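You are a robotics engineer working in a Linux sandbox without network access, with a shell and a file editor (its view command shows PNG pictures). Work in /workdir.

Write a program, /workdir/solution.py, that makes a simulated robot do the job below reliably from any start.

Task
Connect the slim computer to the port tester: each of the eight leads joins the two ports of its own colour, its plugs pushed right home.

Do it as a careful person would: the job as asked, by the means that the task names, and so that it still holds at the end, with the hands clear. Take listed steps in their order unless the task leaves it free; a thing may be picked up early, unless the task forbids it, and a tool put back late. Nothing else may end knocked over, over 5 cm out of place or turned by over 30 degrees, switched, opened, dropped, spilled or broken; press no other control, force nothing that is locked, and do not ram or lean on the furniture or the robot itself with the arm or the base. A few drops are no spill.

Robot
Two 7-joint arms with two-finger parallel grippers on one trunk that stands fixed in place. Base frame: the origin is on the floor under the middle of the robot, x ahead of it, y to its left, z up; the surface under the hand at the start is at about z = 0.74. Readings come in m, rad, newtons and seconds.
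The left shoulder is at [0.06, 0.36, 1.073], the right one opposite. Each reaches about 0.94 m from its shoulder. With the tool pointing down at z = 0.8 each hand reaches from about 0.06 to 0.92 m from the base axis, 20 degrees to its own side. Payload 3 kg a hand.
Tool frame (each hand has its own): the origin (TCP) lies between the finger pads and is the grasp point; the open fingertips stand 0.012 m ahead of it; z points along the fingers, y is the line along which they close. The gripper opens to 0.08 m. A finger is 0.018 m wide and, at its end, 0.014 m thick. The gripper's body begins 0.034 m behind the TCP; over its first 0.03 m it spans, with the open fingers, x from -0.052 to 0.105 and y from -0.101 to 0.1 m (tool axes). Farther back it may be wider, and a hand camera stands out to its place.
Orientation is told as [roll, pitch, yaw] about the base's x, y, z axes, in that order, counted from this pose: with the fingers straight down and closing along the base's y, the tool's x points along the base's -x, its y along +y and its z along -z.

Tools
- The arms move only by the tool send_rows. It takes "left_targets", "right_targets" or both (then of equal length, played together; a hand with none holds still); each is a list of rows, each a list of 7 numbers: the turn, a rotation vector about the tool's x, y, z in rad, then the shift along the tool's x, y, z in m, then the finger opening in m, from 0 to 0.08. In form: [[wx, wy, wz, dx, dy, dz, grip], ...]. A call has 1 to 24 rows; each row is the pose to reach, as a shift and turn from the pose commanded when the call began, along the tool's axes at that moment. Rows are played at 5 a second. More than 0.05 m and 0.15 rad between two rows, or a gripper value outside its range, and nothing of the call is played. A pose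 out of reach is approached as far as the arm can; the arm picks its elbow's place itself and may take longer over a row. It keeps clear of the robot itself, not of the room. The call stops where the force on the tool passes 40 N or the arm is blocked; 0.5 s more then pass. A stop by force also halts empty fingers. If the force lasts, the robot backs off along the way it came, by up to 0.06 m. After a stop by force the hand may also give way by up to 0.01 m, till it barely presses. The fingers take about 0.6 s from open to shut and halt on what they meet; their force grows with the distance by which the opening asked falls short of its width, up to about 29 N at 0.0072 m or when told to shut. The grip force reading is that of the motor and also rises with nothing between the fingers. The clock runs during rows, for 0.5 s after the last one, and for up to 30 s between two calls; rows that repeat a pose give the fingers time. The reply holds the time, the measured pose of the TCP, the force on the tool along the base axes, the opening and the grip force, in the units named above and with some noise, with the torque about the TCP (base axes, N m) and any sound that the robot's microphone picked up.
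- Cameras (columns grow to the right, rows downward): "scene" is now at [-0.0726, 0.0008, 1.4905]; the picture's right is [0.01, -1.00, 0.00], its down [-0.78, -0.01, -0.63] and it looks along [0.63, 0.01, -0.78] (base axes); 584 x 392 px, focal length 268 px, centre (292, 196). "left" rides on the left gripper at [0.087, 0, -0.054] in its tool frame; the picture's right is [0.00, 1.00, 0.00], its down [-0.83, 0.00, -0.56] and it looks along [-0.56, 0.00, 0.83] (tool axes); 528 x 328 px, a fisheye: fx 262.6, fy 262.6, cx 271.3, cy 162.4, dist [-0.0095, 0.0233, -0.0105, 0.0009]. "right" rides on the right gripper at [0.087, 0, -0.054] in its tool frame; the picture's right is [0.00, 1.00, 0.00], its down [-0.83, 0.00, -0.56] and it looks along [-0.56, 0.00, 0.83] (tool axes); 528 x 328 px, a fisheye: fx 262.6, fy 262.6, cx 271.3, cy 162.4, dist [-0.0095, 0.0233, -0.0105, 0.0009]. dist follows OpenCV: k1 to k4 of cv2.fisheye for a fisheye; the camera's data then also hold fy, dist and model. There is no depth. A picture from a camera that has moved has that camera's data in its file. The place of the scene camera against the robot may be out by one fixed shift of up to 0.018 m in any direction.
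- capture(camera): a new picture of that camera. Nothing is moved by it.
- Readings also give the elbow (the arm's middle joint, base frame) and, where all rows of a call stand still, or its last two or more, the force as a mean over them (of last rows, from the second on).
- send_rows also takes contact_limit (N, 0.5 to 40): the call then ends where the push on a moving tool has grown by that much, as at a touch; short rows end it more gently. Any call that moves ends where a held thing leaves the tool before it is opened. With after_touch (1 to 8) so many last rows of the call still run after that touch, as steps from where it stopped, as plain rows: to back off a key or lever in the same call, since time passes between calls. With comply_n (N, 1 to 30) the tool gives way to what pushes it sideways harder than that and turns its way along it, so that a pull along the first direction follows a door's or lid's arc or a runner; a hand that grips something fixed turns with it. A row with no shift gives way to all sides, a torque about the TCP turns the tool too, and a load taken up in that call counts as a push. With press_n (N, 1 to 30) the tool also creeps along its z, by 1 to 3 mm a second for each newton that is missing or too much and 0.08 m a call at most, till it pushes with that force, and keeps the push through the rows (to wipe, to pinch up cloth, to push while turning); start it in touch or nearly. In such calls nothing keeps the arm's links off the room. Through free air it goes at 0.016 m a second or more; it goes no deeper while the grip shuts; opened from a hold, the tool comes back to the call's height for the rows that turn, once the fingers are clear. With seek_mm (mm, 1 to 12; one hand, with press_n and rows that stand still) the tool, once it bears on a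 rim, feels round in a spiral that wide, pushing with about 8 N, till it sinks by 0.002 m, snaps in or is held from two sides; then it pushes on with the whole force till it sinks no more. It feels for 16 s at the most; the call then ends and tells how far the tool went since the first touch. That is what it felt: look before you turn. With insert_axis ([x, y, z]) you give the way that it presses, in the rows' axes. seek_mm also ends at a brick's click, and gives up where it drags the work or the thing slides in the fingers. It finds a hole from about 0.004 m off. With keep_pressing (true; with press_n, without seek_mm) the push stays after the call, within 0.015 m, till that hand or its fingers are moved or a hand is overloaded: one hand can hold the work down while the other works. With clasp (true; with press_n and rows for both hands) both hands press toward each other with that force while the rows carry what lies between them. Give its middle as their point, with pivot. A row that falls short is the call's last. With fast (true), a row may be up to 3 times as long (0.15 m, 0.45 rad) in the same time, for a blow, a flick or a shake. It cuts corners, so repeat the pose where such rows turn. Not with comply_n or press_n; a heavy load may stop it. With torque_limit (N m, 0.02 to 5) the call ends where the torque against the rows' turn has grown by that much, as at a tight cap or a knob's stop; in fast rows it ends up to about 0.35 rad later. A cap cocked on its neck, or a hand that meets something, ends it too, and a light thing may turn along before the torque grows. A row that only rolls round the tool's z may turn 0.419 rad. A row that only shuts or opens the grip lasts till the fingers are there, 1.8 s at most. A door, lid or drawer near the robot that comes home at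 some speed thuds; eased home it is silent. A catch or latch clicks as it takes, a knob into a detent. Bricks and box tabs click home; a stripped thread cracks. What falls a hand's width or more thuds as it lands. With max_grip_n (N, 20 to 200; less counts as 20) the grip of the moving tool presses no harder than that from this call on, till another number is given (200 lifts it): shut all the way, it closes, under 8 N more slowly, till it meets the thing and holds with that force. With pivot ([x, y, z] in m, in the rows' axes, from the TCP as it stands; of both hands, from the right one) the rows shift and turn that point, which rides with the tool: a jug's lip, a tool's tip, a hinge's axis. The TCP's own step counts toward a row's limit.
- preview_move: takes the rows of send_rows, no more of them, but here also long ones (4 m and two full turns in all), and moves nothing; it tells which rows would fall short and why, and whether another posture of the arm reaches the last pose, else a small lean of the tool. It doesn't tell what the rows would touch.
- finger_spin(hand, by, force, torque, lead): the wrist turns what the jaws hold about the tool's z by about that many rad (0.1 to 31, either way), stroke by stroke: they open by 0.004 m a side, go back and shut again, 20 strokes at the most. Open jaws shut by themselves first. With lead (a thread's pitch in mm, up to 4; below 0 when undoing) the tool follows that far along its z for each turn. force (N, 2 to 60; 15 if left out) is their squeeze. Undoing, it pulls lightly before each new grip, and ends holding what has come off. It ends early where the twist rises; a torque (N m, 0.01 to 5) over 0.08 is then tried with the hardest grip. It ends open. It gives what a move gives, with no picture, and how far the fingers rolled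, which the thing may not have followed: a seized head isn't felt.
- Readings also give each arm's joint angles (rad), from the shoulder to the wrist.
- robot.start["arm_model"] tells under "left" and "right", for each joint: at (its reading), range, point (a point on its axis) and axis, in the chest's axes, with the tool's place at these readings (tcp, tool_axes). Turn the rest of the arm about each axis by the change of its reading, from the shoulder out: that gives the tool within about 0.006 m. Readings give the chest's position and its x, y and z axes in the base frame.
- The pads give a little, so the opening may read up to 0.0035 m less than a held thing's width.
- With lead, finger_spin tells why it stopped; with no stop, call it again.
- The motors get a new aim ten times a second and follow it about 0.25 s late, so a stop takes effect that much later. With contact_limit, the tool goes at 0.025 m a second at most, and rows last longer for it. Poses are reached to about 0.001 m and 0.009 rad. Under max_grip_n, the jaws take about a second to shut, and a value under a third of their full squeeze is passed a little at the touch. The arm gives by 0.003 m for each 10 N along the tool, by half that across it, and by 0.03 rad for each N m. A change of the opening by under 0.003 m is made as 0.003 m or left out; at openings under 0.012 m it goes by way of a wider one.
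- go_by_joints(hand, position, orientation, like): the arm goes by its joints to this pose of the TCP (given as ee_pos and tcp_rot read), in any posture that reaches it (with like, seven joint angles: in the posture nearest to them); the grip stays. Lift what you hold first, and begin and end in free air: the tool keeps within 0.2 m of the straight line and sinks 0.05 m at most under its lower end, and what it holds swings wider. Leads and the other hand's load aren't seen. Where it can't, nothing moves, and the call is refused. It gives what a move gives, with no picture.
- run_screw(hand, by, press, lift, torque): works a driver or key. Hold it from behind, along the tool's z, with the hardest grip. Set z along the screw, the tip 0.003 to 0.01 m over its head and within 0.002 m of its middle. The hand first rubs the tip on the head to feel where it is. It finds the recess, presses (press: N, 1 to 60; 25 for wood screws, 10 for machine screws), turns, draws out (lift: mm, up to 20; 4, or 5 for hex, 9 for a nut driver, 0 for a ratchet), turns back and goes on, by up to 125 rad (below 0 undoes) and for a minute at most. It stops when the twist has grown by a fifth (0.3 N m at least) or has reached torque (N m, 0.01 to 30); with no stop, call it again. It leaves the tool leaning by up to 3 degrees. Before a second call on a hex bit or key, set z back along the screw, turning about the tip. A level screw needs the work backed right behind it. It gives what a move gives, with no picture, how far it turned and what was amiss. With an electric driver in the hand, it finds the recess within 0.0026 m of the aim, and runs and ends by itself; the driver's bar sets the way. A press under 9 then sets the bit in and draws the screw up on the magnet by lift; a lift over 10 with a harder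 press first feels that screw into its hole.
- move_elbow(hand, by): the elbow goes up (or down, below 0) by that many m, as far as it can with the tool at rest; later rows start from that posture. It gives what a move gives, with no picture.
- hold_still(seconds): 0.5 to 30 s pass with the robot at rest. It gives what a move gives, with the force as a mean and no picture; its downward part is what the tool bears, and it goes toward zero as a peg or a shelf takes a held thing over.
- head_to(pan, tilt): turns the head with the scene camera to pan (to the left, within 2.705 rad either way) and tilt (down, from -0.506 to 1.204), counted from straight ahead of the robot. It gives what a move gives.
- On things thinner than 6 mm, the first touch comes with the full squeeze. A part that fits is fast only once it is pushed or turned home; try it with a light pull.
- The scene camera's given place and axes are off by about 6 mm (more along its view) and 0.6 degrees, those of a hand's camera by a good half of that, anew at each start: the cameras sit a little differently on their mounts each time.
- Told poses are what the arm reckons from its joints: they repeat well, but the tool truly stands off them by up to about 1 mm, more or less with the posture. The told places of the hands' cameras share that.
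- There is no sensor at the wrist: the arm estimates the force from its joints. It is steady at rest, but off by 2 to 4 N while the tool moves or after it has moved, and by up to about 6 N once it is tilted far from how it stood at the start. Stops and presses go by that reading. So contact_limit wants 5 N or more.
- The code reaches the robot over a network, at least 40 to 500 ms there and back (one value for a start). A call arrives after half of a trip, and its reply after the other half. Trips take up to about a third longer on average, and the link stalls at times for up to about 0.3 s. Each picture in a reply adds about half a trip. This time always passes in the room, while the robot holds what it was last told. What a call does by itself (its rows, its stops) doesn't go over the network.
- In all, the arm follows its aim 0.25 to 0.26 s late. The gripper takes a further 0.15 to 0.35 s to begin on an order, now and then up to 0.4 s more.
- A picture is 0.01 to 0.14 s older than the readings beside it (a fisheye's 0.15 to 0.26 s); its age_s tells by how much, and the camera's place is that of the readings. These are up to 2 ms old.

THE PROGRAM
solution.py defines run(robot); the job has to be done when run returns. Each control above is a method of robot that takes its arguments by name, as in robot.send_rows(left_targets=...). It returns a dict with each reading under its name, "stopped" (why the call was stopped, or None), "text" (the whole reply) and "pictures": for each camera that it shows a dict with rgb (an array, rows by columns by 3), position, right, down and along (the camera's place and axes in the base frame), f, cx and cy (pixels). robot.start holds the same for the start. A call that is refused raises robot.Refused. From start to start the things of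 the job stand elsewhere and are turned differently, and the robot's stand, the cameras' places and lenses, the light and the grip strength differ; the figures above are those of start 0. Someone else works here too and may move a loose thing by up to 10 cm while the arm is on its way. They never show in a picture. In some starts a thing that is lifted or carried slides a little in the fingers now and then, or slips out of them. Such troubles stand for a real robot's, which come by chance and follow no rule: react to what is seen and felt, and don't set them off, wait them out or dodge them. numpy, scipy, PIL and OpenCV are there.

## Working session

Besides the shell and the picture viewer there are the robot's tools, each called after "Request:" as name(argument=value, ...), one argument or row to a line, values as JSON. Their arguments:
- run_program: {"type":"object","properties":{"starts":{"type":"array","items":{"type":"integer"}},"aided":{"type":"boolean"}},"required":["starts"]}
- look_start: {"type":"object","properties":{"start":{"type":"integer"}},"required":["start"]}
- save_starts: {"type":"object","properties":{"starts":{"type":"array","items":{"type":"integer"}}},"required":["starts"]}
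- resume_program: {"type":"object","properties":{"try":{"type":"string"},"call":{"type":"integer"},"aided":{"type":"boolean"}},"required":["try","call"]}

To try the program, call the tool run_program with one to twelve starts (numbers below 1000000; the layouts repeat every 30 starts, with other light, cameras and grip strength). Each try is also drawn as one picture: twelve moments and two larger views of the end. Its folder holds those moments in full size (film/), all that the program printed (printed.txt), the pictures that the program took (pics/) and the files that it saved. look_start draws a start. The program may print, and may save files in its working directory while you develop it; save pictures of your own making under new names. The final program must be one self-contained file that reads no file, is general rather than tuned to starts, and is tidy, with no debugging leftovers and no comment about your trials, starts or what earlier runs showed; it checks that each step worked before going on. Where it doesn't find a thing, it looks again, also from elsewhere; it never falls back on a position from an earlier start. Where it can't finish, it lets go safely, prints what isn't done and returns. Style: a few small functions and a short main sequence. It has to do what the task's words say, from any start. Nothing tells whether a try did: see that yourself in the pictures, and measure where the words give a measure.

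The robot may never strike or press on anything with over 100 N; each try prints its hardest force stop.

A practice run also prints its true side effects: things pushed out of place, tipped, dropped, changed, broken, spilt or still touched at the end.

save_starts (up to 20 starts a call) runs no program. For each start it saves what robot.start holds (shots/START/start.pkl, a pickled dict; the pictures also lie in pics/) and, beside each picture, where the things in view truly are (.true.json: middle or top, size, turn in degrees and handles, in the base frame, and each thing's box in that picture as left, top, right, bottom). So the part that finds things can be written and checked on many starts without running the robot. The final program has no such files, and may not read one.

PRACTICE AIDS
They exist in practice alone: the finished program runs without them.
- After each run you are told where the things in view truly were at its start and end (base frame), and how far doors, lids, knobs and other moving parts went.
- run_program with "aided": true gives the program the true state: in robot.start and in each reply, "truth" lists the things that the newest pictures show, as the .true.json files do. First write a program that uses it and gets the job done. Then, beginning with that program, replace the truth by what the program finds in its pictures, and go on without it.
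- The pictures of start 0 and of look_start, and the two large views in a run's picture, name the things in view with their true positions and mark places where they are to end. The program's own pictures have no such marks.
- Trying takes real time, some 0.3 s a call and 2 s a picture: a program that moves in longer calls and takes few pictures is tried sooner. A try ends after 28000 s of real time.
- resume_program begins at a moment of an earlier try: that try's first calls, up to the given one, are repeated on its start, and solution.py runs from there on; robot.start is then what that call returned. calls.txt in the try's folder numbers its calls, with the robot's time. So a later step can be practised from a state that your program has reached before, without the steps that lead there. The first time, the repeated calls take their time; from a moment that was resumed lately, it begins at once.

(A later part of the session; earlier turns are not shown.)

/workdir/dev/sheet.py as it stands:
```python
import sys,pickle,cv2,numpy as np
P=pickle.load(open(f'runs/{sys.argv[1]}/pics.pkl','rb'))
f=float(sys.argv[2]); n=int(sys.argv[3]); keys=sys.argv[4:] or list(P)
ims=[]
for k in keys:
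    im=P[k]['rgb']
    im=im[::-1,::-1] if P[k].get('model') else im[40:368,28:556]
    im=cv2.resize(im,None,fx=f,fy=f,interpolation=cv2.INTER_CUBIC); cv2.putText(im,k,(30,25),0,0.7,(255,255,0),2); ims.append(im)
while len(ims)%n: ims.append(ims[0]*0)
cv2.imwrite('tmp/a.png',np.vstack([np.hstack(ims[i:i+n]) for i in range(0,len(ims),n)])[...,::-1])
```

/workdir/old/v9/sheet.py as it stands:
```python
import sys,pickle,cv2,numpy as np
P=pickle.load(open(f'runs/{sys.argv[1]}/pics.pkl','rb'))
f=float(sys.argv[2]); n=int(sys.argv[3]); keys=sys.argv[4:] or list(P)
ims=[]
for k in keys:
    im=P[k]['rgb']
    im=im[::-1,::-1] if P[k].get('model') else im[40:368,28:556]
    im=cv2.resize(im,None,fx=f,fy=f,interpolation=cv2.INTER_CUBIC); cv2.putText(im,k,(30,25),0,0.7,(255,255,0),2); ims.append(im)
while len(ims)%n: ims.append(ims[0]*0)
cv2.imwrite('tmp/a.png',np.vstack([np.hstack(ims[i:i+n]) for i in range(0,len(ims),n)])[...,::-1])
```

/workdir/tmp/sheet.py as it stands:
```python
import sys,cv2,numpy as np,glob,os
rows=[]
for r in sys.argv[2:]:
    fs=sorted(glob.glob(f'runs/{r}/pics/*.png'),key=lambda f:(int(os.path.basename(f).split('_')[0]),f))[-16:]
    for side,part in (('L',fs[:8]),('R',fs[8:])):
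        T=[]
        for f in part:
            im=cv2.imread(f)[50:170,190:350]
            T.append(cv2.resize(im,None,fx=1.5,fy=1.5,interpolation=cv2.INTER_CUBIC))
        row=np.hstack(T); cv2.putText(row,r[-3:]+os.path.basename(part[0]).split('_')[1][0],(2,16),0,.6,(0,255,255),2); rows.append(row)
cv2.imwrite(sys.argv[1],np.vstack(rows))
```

View /workdir/tmp/s61a.png

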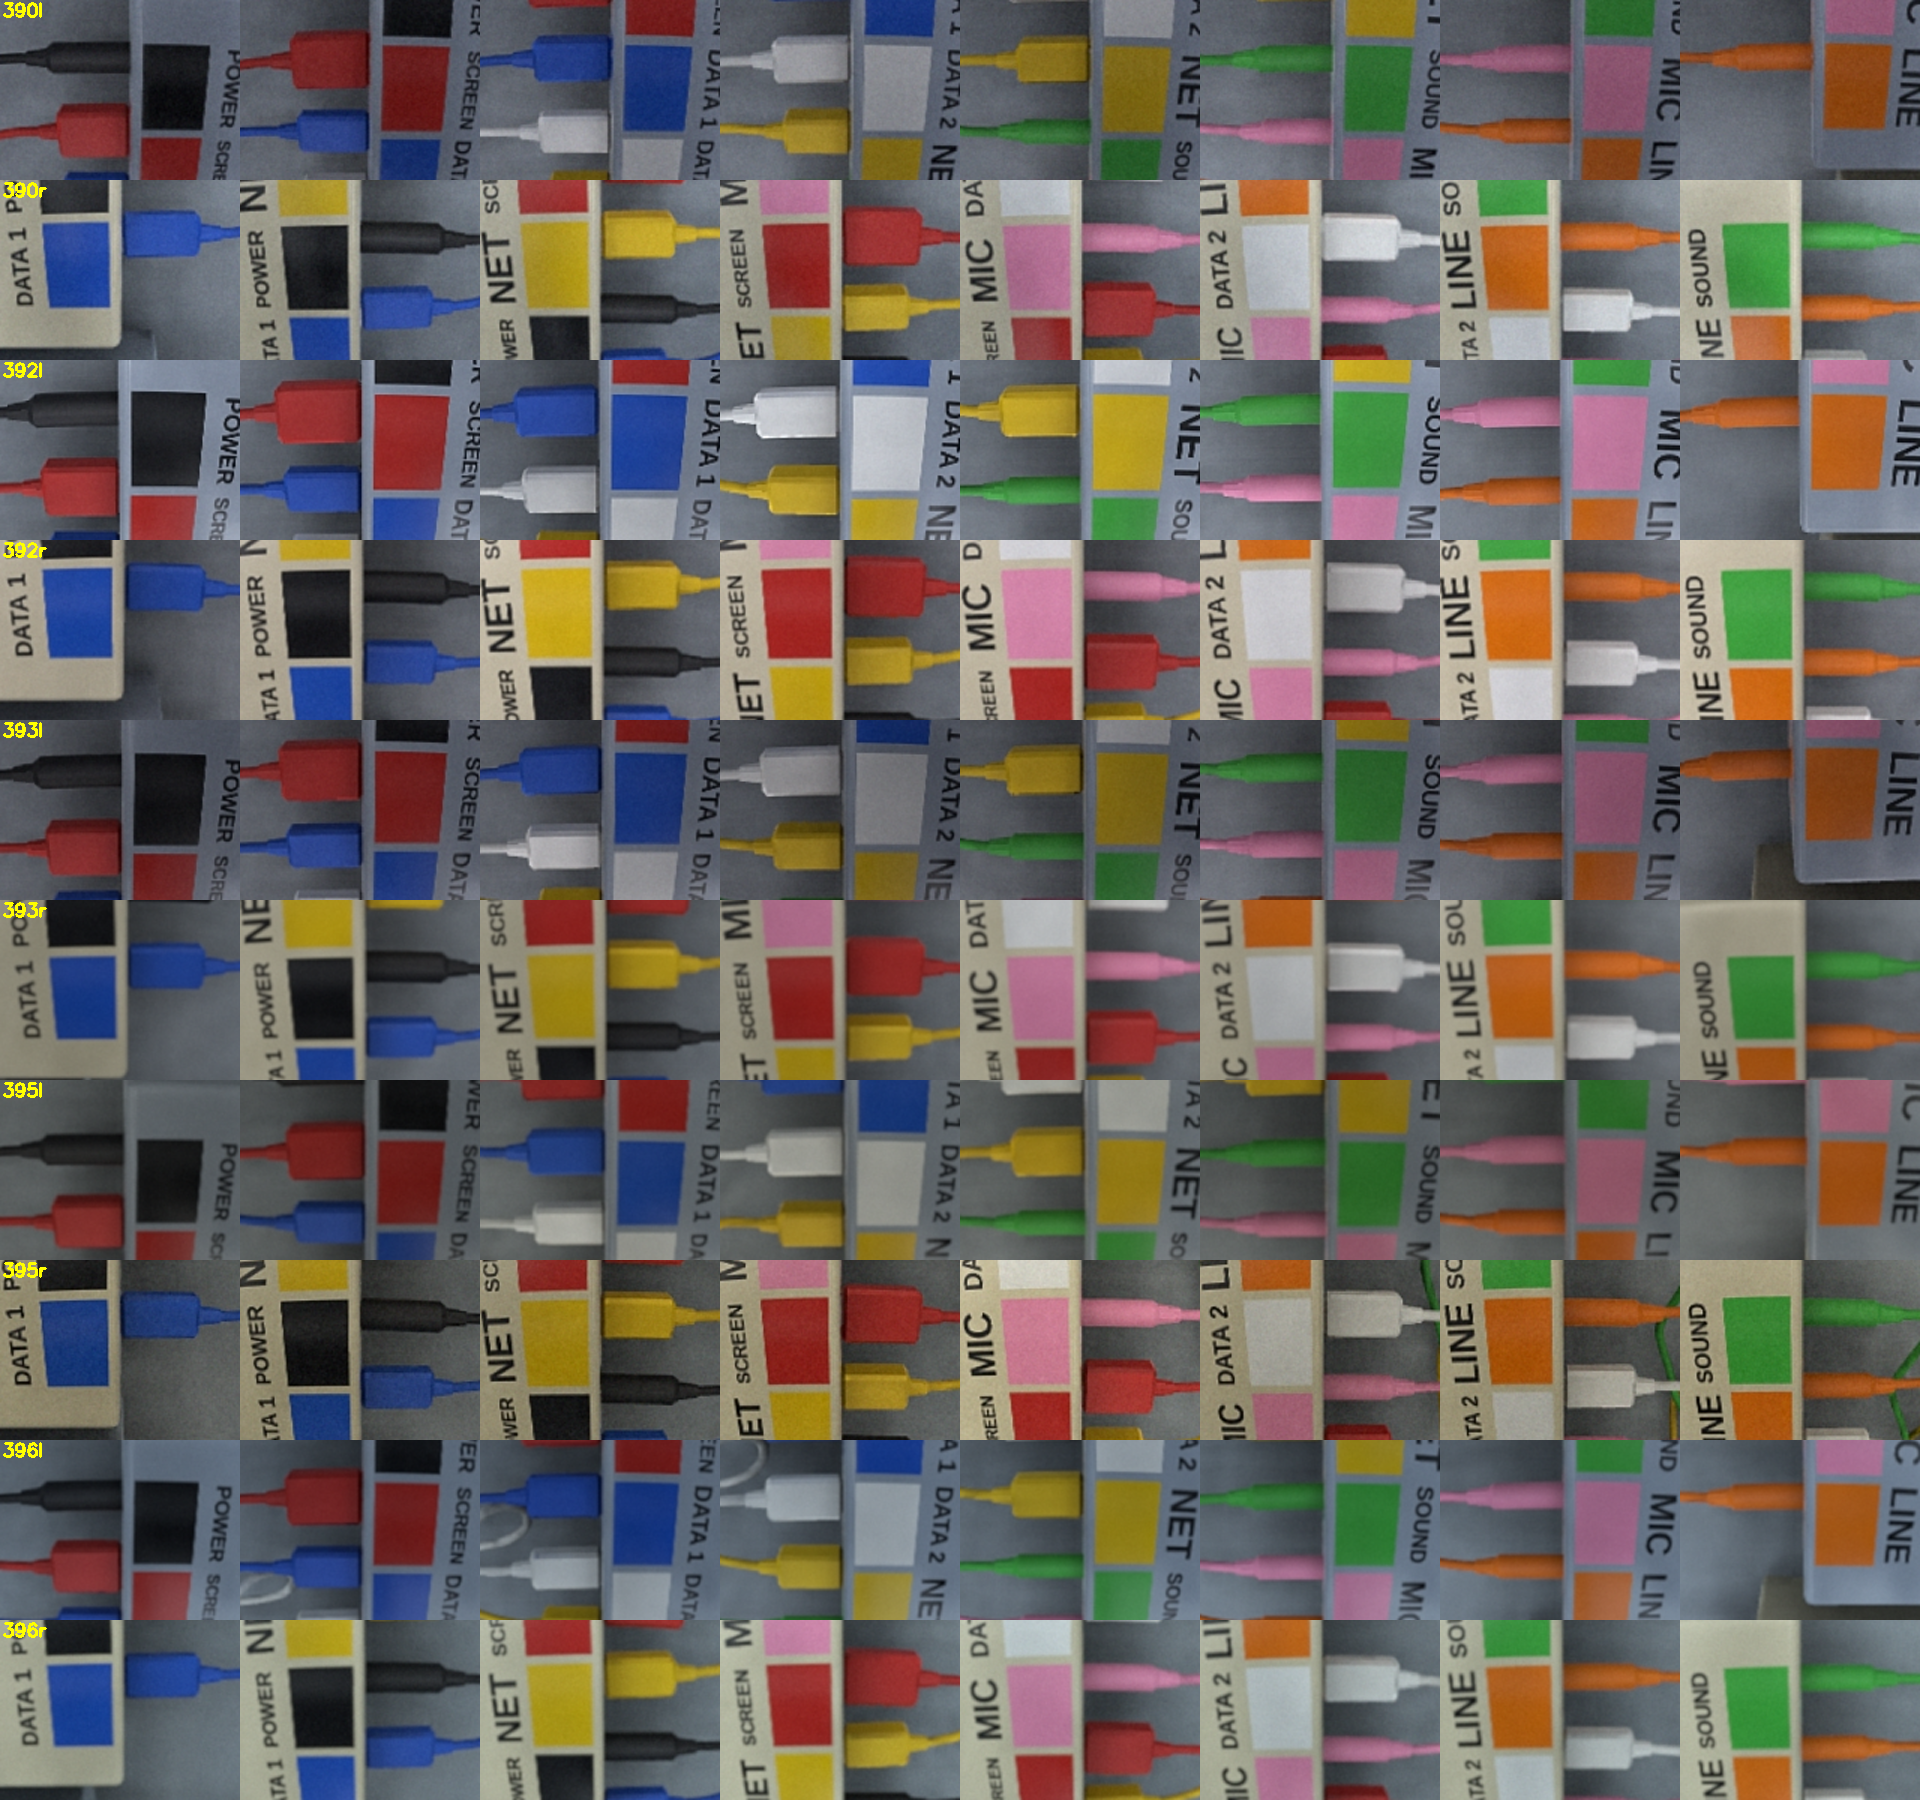

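View /workdir/tmp/s61b.png

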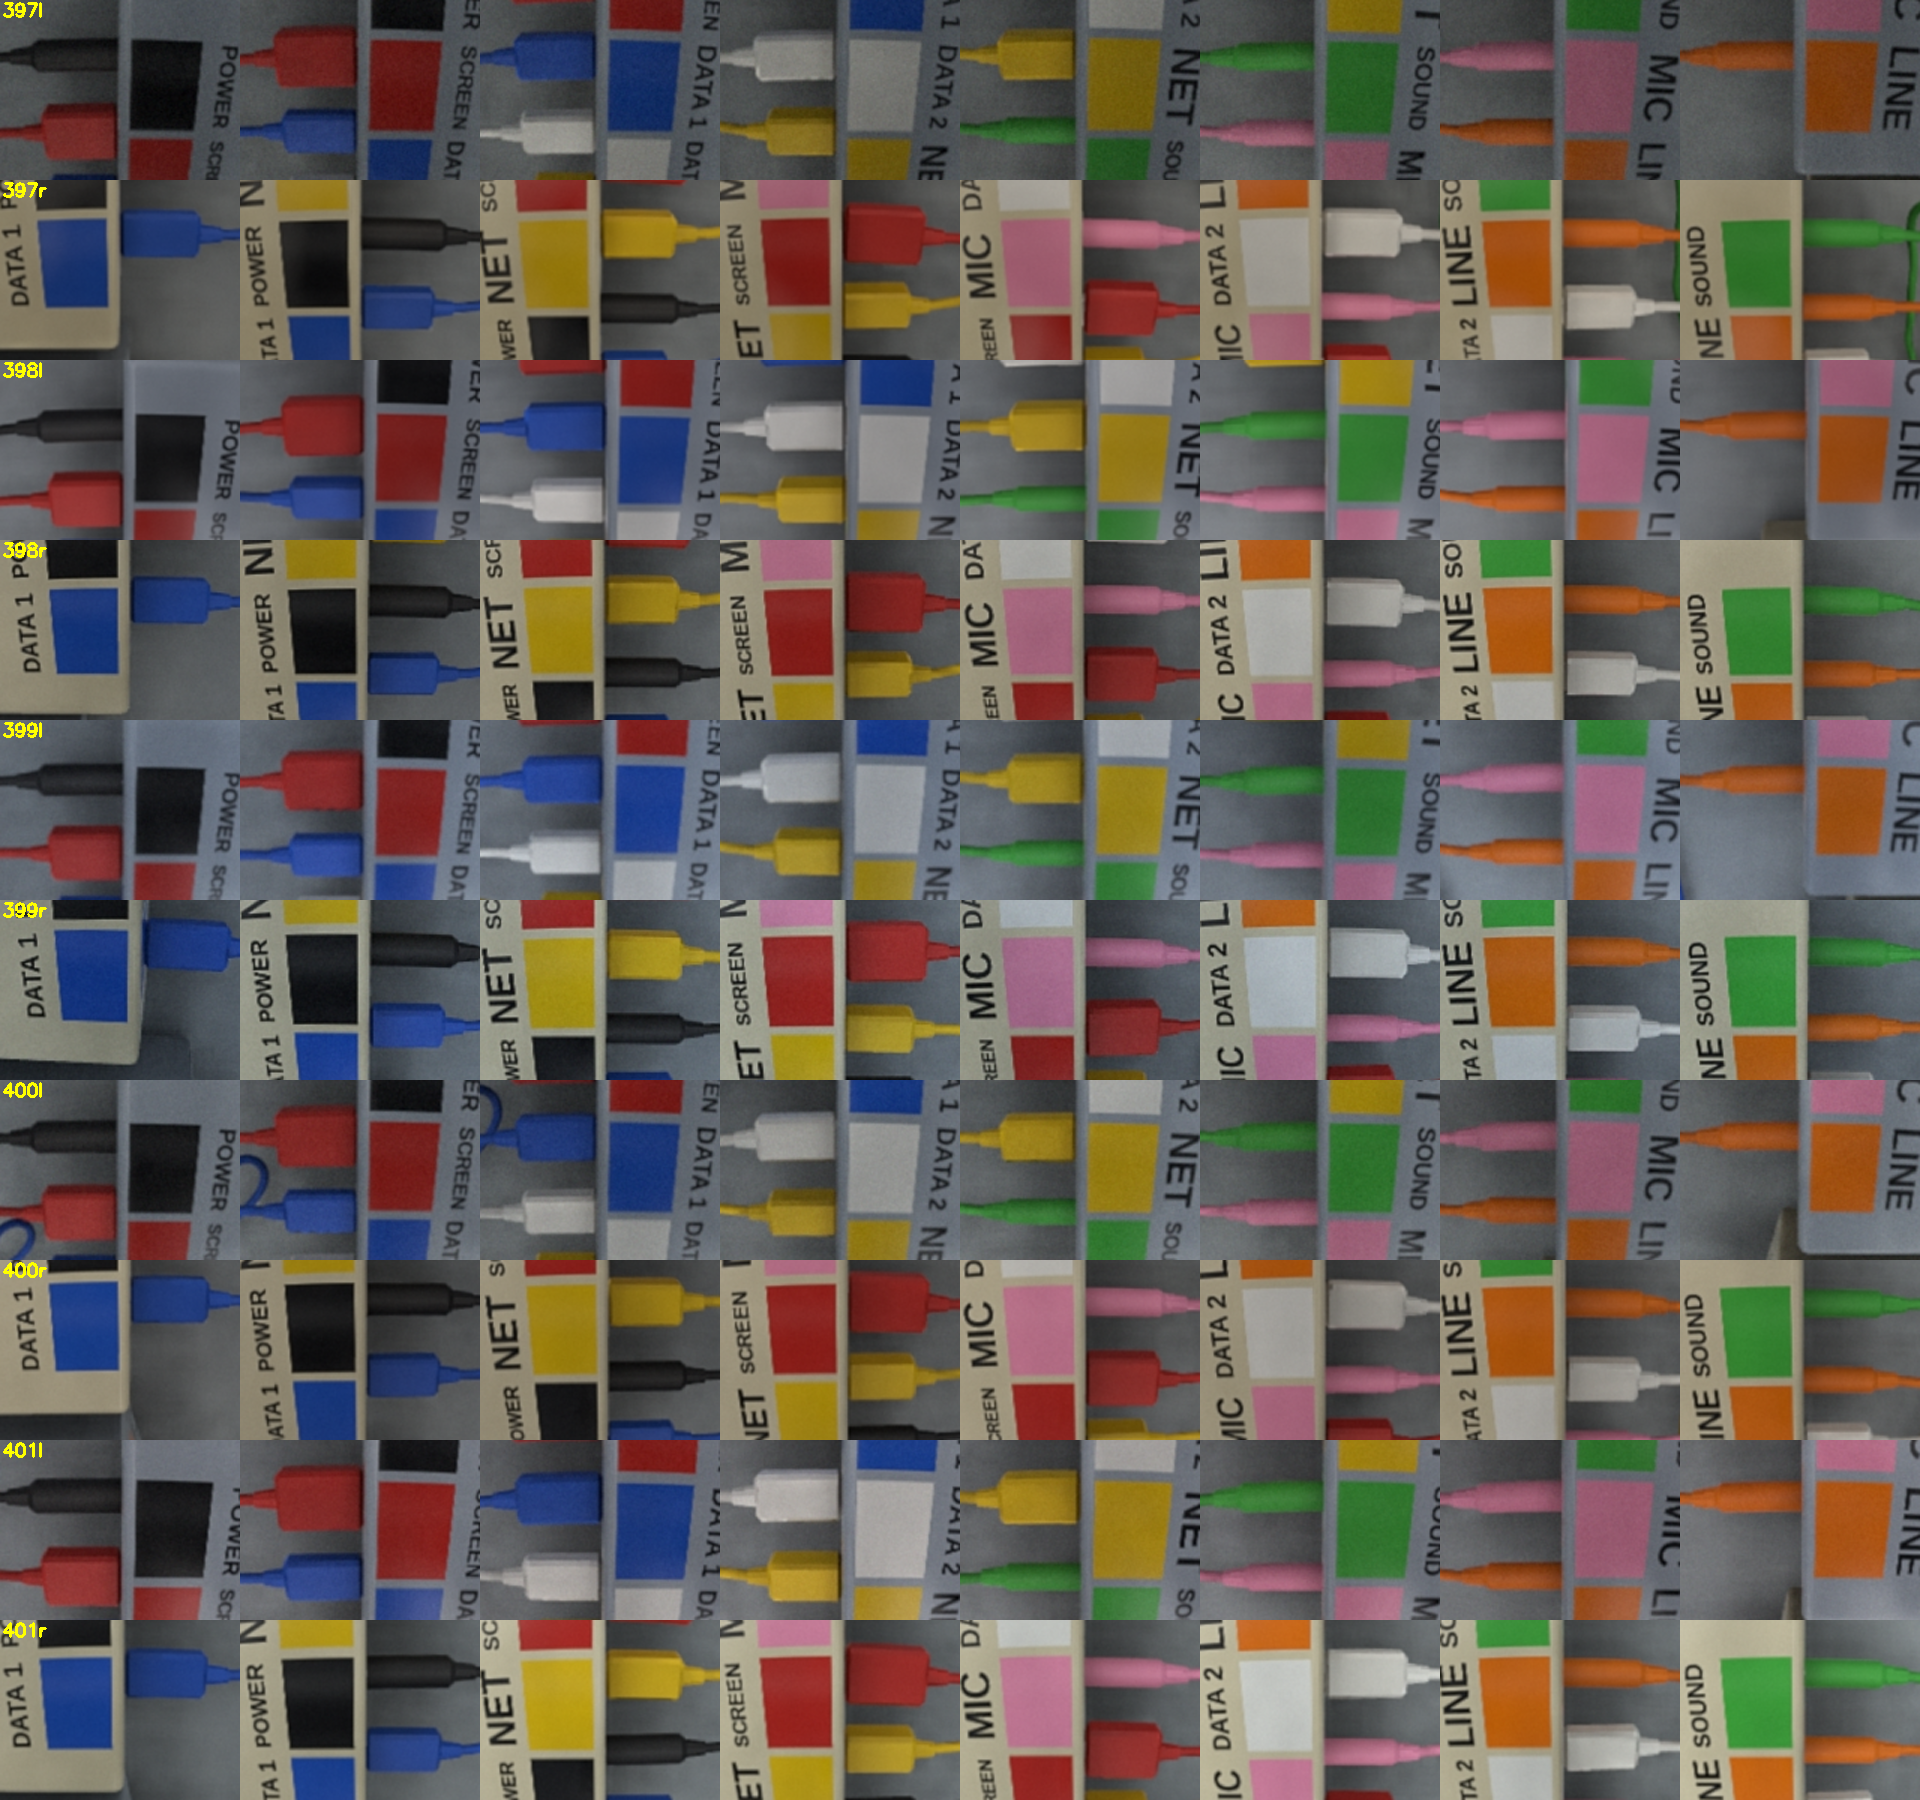

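Request:
run_program(
  starts=[531,439,436,402,403,404,405,407,408,410],
)

```text
start 531: the program ran to its end; ended at 2134 s after 1027 calls; force stops 0; side effects: none; picture: runs/062_start531/film.png
truly, at the start (base frame, m): black test lead middle [0.4, -0.165, 0.744]; black test plug middle [0.396, 0.138, 0.746], turned 8.0 degrees; black test plug middle [0.395, -0.468, 0.746], turned 180.0 degrees; red test lead middle [0.448, 0.018, 0.743]; red test plug middle [0.425, 0.319, 0.745], turned 4.0 degrees; red test plug middle [0.483, -0.282, 0.748], turned -168.0 degrees; blue test lead middle [0.658, -0.02, 0.742]; blue test plug middle [0.694, 0.28, 0.744], turned -6.0 degrees; blue test plug middle [0.622, -0.32, 0.744], turned 173.0 degrees; white test lead middle [0.394, -0.024, 0.743]; white test plug middle [0.376, 0.277, 0.744], turned 4.0 degrees; white test plug middle [0.408, -0.325, 0.744], turned -177.0 degrees; yellow test lead middle [0.553, -0.103, 0.743]; yellow test plug middle [0.518, 0.192, 0.746], turned -9.0 degrees; yellow test plug middle [0.583, -0.403, 0.746], turned -173.0 degrees; green test lead middle [0.643, -0.137, 0.743]
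truly, at the end (base frame, m): black test lead middle [0.526, -0.017, 0.757]; black test plug middle [0.656, 0.175, 0.782], turned -89.0 degrees; black test plug middle [0.649, -0.157, 0.782], turned -86.0 degrees; red test lead middle [0.536, -0.06, 0.756]; red test plug middle [0.657, 0.145, 0.782], turned -88.0 degrees; red test plug middle [0.652, -0.216, 0.782], turned -87.0 degrees; blue test lead middle [0.541, -0.028, 0.768]; blue test plug middle [0.657, 0.115, 0.781], turned 93.0 degrees; blue test plug middle [0.648, -0.126, 0.782], turned -87.0 degrees; white test lead middle [0.529, -0.086, 0.76]; white test plug middle [0.658, 0.085, 0.782], turned -89.0 degrees; white test plug middle [0.654, -0.276, 0.782], turned -88.0 degrees; yellow test lead middle [0.559, -0.128, 0.753]; yellow test plug middle [0.661, 0.055, 0.782], turned -89.0 degrees; yellow test plug middle [0.654, -0.187, 0.782], turned -87.0 degrees; green test lead middle [0.536, -0.143, 0.757]

start 439: the program ran to its end; ended at 2272 s after 1007 calls; force stops 0; side effects: none; picture: runs/062_start439/film.png
truly, at the start (base frame, m): black test lead middle [0.483, 0.013, 0.742]; black test plug middle [0.489, 0.317, 0.746], turned -1.0 degrees; black test plug middle [0.476, -0.291, 0.746], turned 179.0 degrees; red test lead middle [0.622, -0.02, 0.742]; red test plug middle [0.614, 0.281, 0.745], turned 10.0 degrees; red test plug middle [0.628, -0.322, 0.745], turned -178.0 degrees; blue test lead middle [0.66, -0.051, 0.742]; blue test plug middle [0.655, 0.252, 0.744], turned 1.0 degrees; blue test plug middle [0.665, -0.353, 0.744], turned -179.0 degrees; white test lead middle [0.562, 0.089, 0.742]; white test plug middle [0.613, 0.383, 0.744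], turned -21.0 degrees; white test plug middle [0.517, -0.207, 0.744], turned 173.0 degrees; yellow test lead middle [0.599, -0.082, 0.742]; yellow test plug middle [0.607, 0.221, 0.746], turned -2.0 degrees; yellow test plug middle [0.588, -0.386, 0.746], turned 177.0 degrees; green test lead middle [0.72, -0.054, 0.742]
truly, at the end (base frame, m): black test lead middle [0.588, 0.053, 0.755]; black test plug middle [0.715, 0.231, 0.782], turned -85.0 degrees; black test plug middle [0.733, -0.09, 0.782], turned -92.0 degrees; red test lead middle [0.615, 0.002, 0.756]; red test plug middle [0.719, 0.201, 0.782], turned -85.0 degrees; red test plug middle [0.731, -0.149, 0.782], turned -92.0 degrees; blue test lead middle [0.63, -0.008, 0.756]; blue test plug middle [0.721, 0.172, 0.782], turned -86.0 degrees; blue test plug middle [0.734, -0.06, 0.782], turned -90.0 degrees; white test lead middle [0.598, -0.027, 0.755]; white test plug middle [0.724, 0.142, 0.782], turned -85.0 degrees; white test plug middle [0.729, -0.209, 0.782], turned -92.0 degrees; yellow test lead middle [0.617, -0.042, 0.756]; yellow test plug middle [0.729, 0.112, 0.782], turned -86.0 degrees; yellow test plug middle [0.735, -0.12, 0.782], turned -90.0 degrees; green test lead middle [0.624, -0.068, 0.761]

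start 436: the program ran to its end; ended at 2427 s after 1085 calls; force stops 0; side effects: none; picture: runs/062_start436/film.png
truly, at the start (base frame, m): black test lead middle [0.53, 0.08, 0.742]; black test plug middle [0.544, 0.383, 0.746], turned -3.0 degrees; black test plug middle [0.516, -0.224, 0.746], turned 177.0 degrees; red test lead middle [0.624, 0.075, 0.742]; red test plug middle [0.626, 0.377, 0.745], turned 0.0 degrees; red test plug middle [0.622, -0.228, 0.745], turned 180.0 degrees; blue test lead middle [0.737, 0.033, 0.742]; blue test plug middle [0.724, 0.335, 0.744], turned 3.0 degrees; blue test plug middle [0.752, -0.27, 0.744], turned -177.0 degrees; white test lead middle [0.58, 0.087, 0.742]; white test plug middle [0.585, 0.389, 0.744], turned -2.0 degrees; white test plug middle [0.575, -0.216, 0.744], turned 179.0 degrees; yellow test lead middle [0.67, 0.002, 0.742]; yellow test plug middle [0.66, 0.306, 0.746], turned 2.0 degrees; yellow test plug middle [0.679, -0.301, 0.746], turned -178.0 degrees; green test lead middle [0.796, 0.114, 0.742]
truly, at the end (base frame, m): black test lead middle [0.667, 0.085, 0.757]; black test plug middle [0.808, 0.275, 0.782], turned -88.0 degrees; black test plug middle [0.79, -0.057, 0.782], turned -88.0 degrees; red test lead middle [0.678, 0.047, 0.759]; red test plug middle [0.809, 0.245, 0.782], turned -89.0 degrees; red test plug middle [0.793, -0.117, 0.782], turned -88.0 degrees; blue test lead middle [0.675, 0.081, 0.755]; blue test plug middle [0.809, 0.215, 0.782], turned -90.0 degrees; blue test plug middle [0.79, -0.027, 0.782], turned -88.0 degrees; white test lead middle [0.672, 0.009, 0.761]; white test plug middle [0.809, 0.185, 0.782], turned -90.0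 degrees; white test plug middle [0.795, -0.177, 0.782], turned -88.0 degrees; yellow test lead middle [0.687, -0.005, 0.756]; yellow test plug middle [0.812, 0.155, 0.782], turned -90.0 degrees; yellow test plug middle [0.795, -0.087, 0.782], turned -88.0 degrees; green test lead middle [0.703, -0.013, 0.764]

start 402: the program ran to its end; ended at 1782 s after 769 calls; force stops 0; side effects: none; picture: runs/062_start402/film.png
truly, at the start (base frame, m): black test lead middle [0.485, 0.062, 0.742]; black test plug middle [0.481, 0.365, 0.746], turned 1.0 degrees; black test plug middle [0.489, -0.242, 0.746], turned -179.0 degrees; red test lead middle [0.561, 0.184, 0.742]; red test plug middle [0.54, 0.486, 0.745], turned 4.0 degrees; red test plug middle [0.583, -0.118, 0.745], turned -176.0 degrees; blue test lead middle [0.673, 0.065, 0.743]; blue test plug middle [0.668, 0.367, 0.744], turned 1.0 degrees; blue test plug middle [0.677, -0.236, 0.744], turned -179.0 degrees; white test lead middle [0.507, 0.162, 0.742]; white test plug middle [0.492, 0.464, 0.744], turned 3.0 degrees; white test plug middle [0.523, -0.14, 0.744], turned -177.0 degrees; yellow test lead middle [0.649, 0.136, 0.742]; yellow test plug middle [0.661, 0.439, 0.746], turned -2.0 degrees; yellow test plug middle [0.637, -0.166, 0.746], turned 178.0 degrees; green test lead middle [0.732, 0.234, 0.742]
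truly, at the end (base frame, m): black test lead middle [0.608, 0.207, 0.756]; black test plug middle [0.739, 0.385, 0.782], turned -86.0 degrees; black test plug middle [0.751, 0.051, 0.782], turned -95.0 degrees; red test lead middle [0.62, 0.172, 0.753]; red test plug middle [0.742, 0.355, 0.782], turned -86.0 degrees; red test plug middle [0.747, -0.008, 0.781], turned -96.0 degrees; blue test lead middle [0.65, 0.131, 0.764]; blue test plug middle [0.744, 0.325, 0.782], turned -86.0 degrees; blue test plug middle [0.754, 0.081, 0.782], turned -95.0 degrees; white test lead middle [0.624, 0.142, 0.758]; white test plug middle [0.746, 0.295, 0.782], turned -86.0 degrees; white test plug middle [0.743, -0.069, 0.782], turned -94.0 degrees; yellow test lead middle [0.639, 0.133, 0.754]; yellow test plug middle [0.751, 0.266, 0.782], turned -86.0 degrees; yellow test plug middle [0.753, 0.02, 0.782], turned -92.0 degrees; green test lead middle [0.638, 0.09, 0.754]

start 403: the program ran to its end; ended at 1539 s after 727 calls; force stops 0; side effects: none; picture: runs/062_start403/film.png
truly, at the start (base frame, m): black test lead middle [0.433, -0.085, 0.742]; black test plug middle [0.418, 0.218, 0.746], turned 3.0 degrees; black test plug middle [0.447, -0.388, 0.746], turned -177.0 degrees; red test lead middle [0.497, 0.116, 0.743]; red test plug middle [0.464, 0.407, 0.745], turned -6.0 degrees; red test plug middle [0.534, -0.177, 0.745], turned -173.0 degrees; blue test lead middle [0.617, -0.016, 0.742]; blue test plug middle [0.612, 0.287, 0.746], turned 2.0 degrees; blue test plug middle [0.624, -0.318, 0.744], turned -178.0 degrees; white test lead middle [0.469, 0.049, 0.744]; white test plug middle [0.493, 0.349, 0.744], turned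 -3.0 degrees; white test plug middle [0.479, -0.248, 0.745], turned -163.0 degrees; yellow test lead middle [0.567, 0.042, 0.742]; yellow test plug middle [0.563, 0.345, 0.746], turned 1.0 degrees; yellow test plug middle [0.57, -0.262, 0.746], turned -179.0 degrees; green test lead middle [0.665, 0.014, 0.742]
truly, at the end (base frame, m): black test lead middle [0.572, 0.076, 0.761]; black test plug middle [0.69, 0.282, 0.782], turned -89.0 degrees; black test plug middle [0.69, -0.051, 0.782], turned -87.0 degrees; red test lead middle [0.572, 0.057, 0.756]; red test plug middle [0.691, 0.252, 0.782], turned -89.0 degrees; red test plug middle [0.693, -0.111, 0.782], turned -88.0 degrees; blue test lead middle [0.61, 0.034, 0.755]; blue test plug middle [0.691, 0.222, 0.782], turned -89.0 degrees; blue test plug middle [0.689, -0.021, 0.782], turned -86.0 degrees; white test lead middle [0.569, 0.028, 0.765]; white test plug middle [0.692, 0.192, 0.782], turned -89.0 degrees; white test plug middle [0.697, -0.171, 0.782], turned -87.0 degrees; yellow test lead middle [0.589, 0.038, 0.757]; yellow test plug middle [0.696, 0.162, 0.782], turned -90.0 degrees; yellow test plug middle [0.695, -0.081, 0.782], turned -86.0 degrees; green test lead middle [0.578, -0.031, 0.755]

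start 404: the program ran to its end; ended at 1891 s after 956 calls; force stops 0; side effects: none; picture: runs/062_start404/film.png
truly, at the start (base frame, m): black test lead middle [0.364, 0.033, 0.744]; black test plug middle [0.341, 0.332, 0.746], turned -11.0 degrees; black test plug middle [0.413, -0.265, 0.746], turned -172.0 degrees; red test lead middle [0.428, 0.1, 0.742]; red test plug middle [0.428, 0.402, 0.745], turned 0.0 degrees; red test plug middle [0.428, -0.202, 0.745], turned 180.0 degrees; blue test lead middle [0.533, 0.148, 0.743]; blue test plug middle [0.567, 0.448, 0.744], turned -5.0 degrees; blue test plug middle [0.479, -0.149, 0.75], turned 161.0 degrees; white test lead middle [0.366, 0.131, 0.742]; white test plug middle [0.371, 0.432, 0.744], turned -1.0 degrees; white test plug middle [0.358, -0.171, 0.744], turned 179.0 degrees; yellow test lead middle [0.498, -0.043, 0.743]; yellow test plug middle [0.46, 0.258, 0.746], turned 6.0 degrees; yellow test plug middle [0.538, -0.344, 0.746], turned -173.0 degrees; green test lead middle [0.549, 0.108, 0.743]
truly, at the end (base frame, m): black test lead middle [0.452, 0.117, 0.758]; black test plug middle [0.594, -0.017, 0.782], turned -92.0 degrees; red test lead middle [0.46, 0.099, 0.755]; red test plug middle [0.578, 0.288, 0.782], turned -82.0 degrees; red test plug middle [0.591, -0.076, 0.782], turned -93.0 degrees; blue test lead middle [0.504, 0.096, 0.755]; blue test plug middle [0.583, 0.258, 0.782], turned -82.0 degrees; blue test plug middle [0.596, 0.013, 0.782], turned -91.0 degrees; white test lead middle [0.456, 0.048, 0.76]; white test plug middle [0.587, 0.228, 0.782], turned -81.0 degrees; white test plug middle [0.589, -0.136, 0.782], turned -93.0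 degrees; yellow test lead middle [0.472, 0.046, 0.755]; yellow test plug middle [0.594, 0.199, 0.782], turned -81.0 degrees; yellow test plug middle [0.596, -0.046, 0.782], turned -94.0 degrees; green test lead middle [0.495, -0.005, 0.756]; green test plug middle [0.598, 0.17, 0.782], turned -81.0 degrees

start 405: the program ran to its end; ended at 1852 s after 850 calls; force stops 0; side effects: none; picture: runs/062_start405/film.png
truly, at the start (base frame, m): black test lead middle [0.393, 0.012, 0.743]; black test plug middle [0.373, 0.308, 0.746], turned -12.0 degrees; black test plug middle [0.418, -0.284, 0.746], turned -171.0 degrees; red test lead middle [0.442, 0.11, 0.742]; red test plug middle [0.45, 0.412, 0.745], turned -2.0 degrees; red test plug middle [0.433, -0.193, 0.745], turned 178.0 degrees; blue test lead middle [0.507, 0.034, 0.742]; blue test plug middle [0.512, 0.336, 0.744], turned -1.0 degrees; blue test plug middle [0.502, -0.269, 0.744], turned 179.0 degrees; white test lead middle [0.345, 0.133, 0.742]; white test plug middle [0.339, 0.436, 0.744], turned 0.0 degrees; white test plug middle [0.354, -0.169, 0.744], turned -179.0 degrees; yellow test lead middle [0.453, 0.004, 0.742]; yellow test plug middle [0.466, 0.307, 0.746], turned -7.0 degrees; yellow test plug middle [0.453, -0.299, 0.746], turned -180.0 degrees; green test lead middle [0.594, 0.109, 0.742]
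truly, at the end (base frame, m): black test lead middle [0.47, 0.15, 0.756]; black test plug middle [0.594, -0.006, 0.782], turned -86.0 degrees; red test lead middle [0.482, 0.113, 0.759]; red test plug middle [0.61, 0.295, 0.782], turned -87.0 degrees; red test plug middle [0.599, -0.066, 0.782], turned -87.0 degrees; blue test lead middle [0.512, 0.069, 0.756]; blue test plug middle [0.61, 0.265, 0.782], turned -89.0 degrees; blue test plug middle [0.593, 0.024, 0.782], turned -85.0 degrees; white test lead middle [0.475, 0.059, 0.759]; white test plug middle [0.61, 0.236, 0.782], turned -90.0 degrees; white test plug middle [0.602, -0.125, 0.782], turned -87.0 degrees; yellow test lead middle [0.497, 0.04, 0.755]; yellow test plug middle [0.613, 0.206, 0.782], turned -90.0 degrees; yellow test plug middle [0.6, -0.036, 0.782], turned -86.0 degrees; green test lead middle [0.506, 0.02, 0.754]; green test plug middle [0.612, 0.176, 0.782], turned -91.0 degrees

start 407: the program ran to its end; ended at 2069 s after 891 calls; force stops 0; side effects: none; picture: runs/062_start407/film.png
truly, at the start (base frame, m): black test lead middle [0.521, -0.089, 0.745]; black test plug middle [0.688, 0.12, 0.747], turned -75.0 degrees; black test plug middle [0.489, -0.38, 0.746], turned 180.0 degrees; red test lead middle [0.578, -0.012, 0.742]; red test plug middle [0.58, 0.29, 0.745], turned 0.0 degrees; red test plug middle [0.564, -0.314, 0.745], turned 173.0 degrees; blue test lead middle [0.663, -0.1, 0.742]; blue test plug middle [0.675, 0.203, 0.744], turned -2.0 degrees; blue test plug middle [0.651, -0.402, 0.744], turned 178.0 degrees; white test lead middle [0.493, 0.033, 0.742]; white test plug middle [0.48, 0.335, 0.744], turned 0.0 degrees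; white test plug middle [0.505, -0.27, 0.744], turned -178.0 degrees; yellow test lead middle [0.593, -0.077, 0.742]; yellow test plug middle [0.604, 0.226, 0.746], turned -2.0 degrees; yellow test plug middle [0.584, -0.381, 0.746], turned -180.0 degrees; green test lead middle [0.709, 0.019, 0.742]
truly, at the end (base frame, m): black test lead middle [0.624, 0.037, 0.754]; black test plug middle [0.75, 0.23, 0.782], turned -90.0 degrees; black test plug middle [0.737, -0.097, 0.781], turned -94.0 degrees; red test lead middle [0.62, 0.002, 0.756]; red test plug middle [0.751, 0.2, 0.782], turned -89.0 degrees; red test plug middle [0.735, -0.157, 0.782], turned -95.0 degrees; blue test lead middle [0.648, -0.014, 0.759]; blue test plug middle [0.751, 0.17, 0.782], turned -89.0 degrees; blue test plug middle [0.739, -0.068, 0.782], turned -92.0 degrees; white test lead middle [0.611, -0.034, 0.757]; white test plug middle [0.751, 0.14, 0.782], turned -90.0 degrees; white test plug middle [0.732, -0.217, 0.782], turned -93.0 degrees; yellow test lead middle [0.625, -0.043, 0.758]; yellow test plug middle [0.755, 0.11, 0.782], turned -90.0 degrees; yellow test plug middle [0.74, -0.128, 0.782], turned -92.0 degrees; green test lead middle [0.638, -0.055, 0.757]

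start 408: the program ran to its end; ended at 2522 s after 1180 calls; force stops 0; side effects: none; picture: runs/062_start408/film.png
truly, at the start (base frame, m): black test lead middle [0.489, 0.116, 0.742]; black test plug middle [0.498, 0.42, 0.746], turned -2.0 degrees; black test plug middle [0.48, -0.188, 0.746], turned 178.0 degrees; red test lead middle [0.572, 0.072, 0.742]; red test plug middle [0.579, 0.375, 0.745], turned -1.0 degrees; red test plug middle [0.564, -0.23, 0.745], turned 179.0 degrees; blue test lead middle [0.667, 0.04, 0.742]; blue test plug middle [0.664, 0.343, 0.744], turned 1.0 degrees; blue test plug middle [0.671, -0.262, 0.744], turned -179.0 degrees; white test lead middle [0.524, 0.136, 0.742]; white test plug middle [0.533, 0.438, 0.744], turned -2.0 degrees; white test plug middle [0.515, -0.166, 0.744], turned 178.0 degrees; yellow test lead middle [0.604, 0.024, 0.743]; yellow test plug middle [0.563, 0.321, 0.747], turned 23.0 degrees; yellow test plug middle [0.604, -0.279, 0.746], turned 179.0 degrees; green test lead middle [0.687, 0.119, 0.742]
truly, at the end (base frame, m): black test lead middle [0.601, 0.138, 0.755]; black test plug middle [0.729, 0.326, 0.782], turned -90.0 degrees; black test plug middle [0.725, -0.009, 0.782], turned -86.0 degrees; red test lead middle [0.602, 0.104, 0.755]; red test plug middle [0.729, 0.296, 0.782], turned -90.0 degrees; red test plug middle [0.729, -0.069, 0.782], turned -87.0 degrees; blue test lead middle [0.627, 0.073, 0.755]; blue test plug middle [0.729, 0.266, 0.782], turned -90.0 degrees; blue test plug middle [0.723, 0.02, 0.782], turned -84.0 degrees; white test lead middle [0.604, 0.053, 0.757]; white test plug middle [0.729, 0.237, 0.782], turned -91.0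 degrees; white test plug middle [0.733, -0.129, 0.782], turned -86.0 degrees; yellow test lead middle [0.606, 0.088, 0.772]; yellow test plug middle [0.731, 0.206, 0.782], turned 90.0 degrees; yellow test plug middle [0.73, -0.039, 0.782], turned 94.0 degrees; green test lead middle [0.616, 0.002, 0.755]

start 410: the program ran to its end; ended at 1648 s after 807 calls; force stops 0; side effects: none; picture: runs/062_start410/film.png
truly, at the start (base frame, m): black test lead middle [0.32, -0.001, 0.742]; black test plug middle [0.329, 0.303, 0.746], turned -2.0 degrees; black test plug middle [0.312, -0.304, 0.746], turned 178.0 degrees; red test lead middle [0.43, 0.032, 0.742]; red test plug middle [0.438, 0.334, 0.745], turned -1.0 degrees; red test plug middle [0.422, -0.271, 0.745], turned 179.0 degrees; blue test lead middle [0.536, 0.022, 0.742]; blue test plug middle [0.518, 0.324, 0.744], turned 4.0 degrees; blue test plug middle [0.556, -0.28, 0.744], turned -179.0 degrees; white test lead middle [0.369, 0.111, 0.742]; white test plug middle [0.365, 0.413, 0.744], turned 1.0 degrees; white test plug middle [0.372, -0.192, 0.744], turned -179.0 degrees; yellow test lead middle [0.471, -0.061, 0.742]; yellow test plug middle [0.45, 0.242, 0.746], turned 4.0 degrees; yellow test plug middle [0.491, -0.364, 0.746], turned -176.0 degrees; green test lead middle [0.568, 0.132, 0.742]
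truly, at the end (base frame, m): black test lead middle [0.457, 0.097, 0.758]; black test plug middle [0.586, 0.265, 0.782], turned -89.0 degrees; black test plug middle [0.607, -0.053, 0.782], turned -92.0 degrees; red test lead middle [0.466, 0.053, 0.756]; red test plug middle [0.587, 0.235, 0.782], turned -89.0 degrees; red test plug middle [0.606, -0.113, 0.782], turned -92.0 degrees; blue test lead middle [0.49, 0.016, 0.759]; blue test plug middle [0.588, 0.206, 0.782], turned -89.0 degrees; blue test plug middle [0.608, -0.024, 0.782], turned -89.0 degrees; white test lead middle [0.463, -0.002, 0.757]; white test plug middle [0.588, 0.175, 0.782], turned -89.0 degrees; white test plug middle [0.603, -0.173, 0.782], turned -92.0 degrees; yellow test lead middle [0.497, -0.007, 0.753]; yellow test plug middle [0.591, 0.145, 0.782], turned -90.0 degrees; yellow test plug middle [0.609, -0.084, 0.782], turned -91.0 degrees; green test lead middle [0.485, -0.022, 0.754]
```

```bash
cd /workdir; for s in 531 439 436 402 403 404 405 407 408 410; do echo "$s: [$(cat runs/062_start$s/printed.txt)]"; done; python3 tmp/sheet.py tmp/s62a.png 062_start531 062_start439 062_start436 062_start402 062_start403; python3 tmp/sheet.py tmp/s62b.png 062_start404 062_start405 062_start407 062_start408 062_start410; cmp solution.py old/final_b.py
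```

```text
531: []
439: []
436: []
402: []
403: []
404: []
405: []
407: []
408: []
410: []
```

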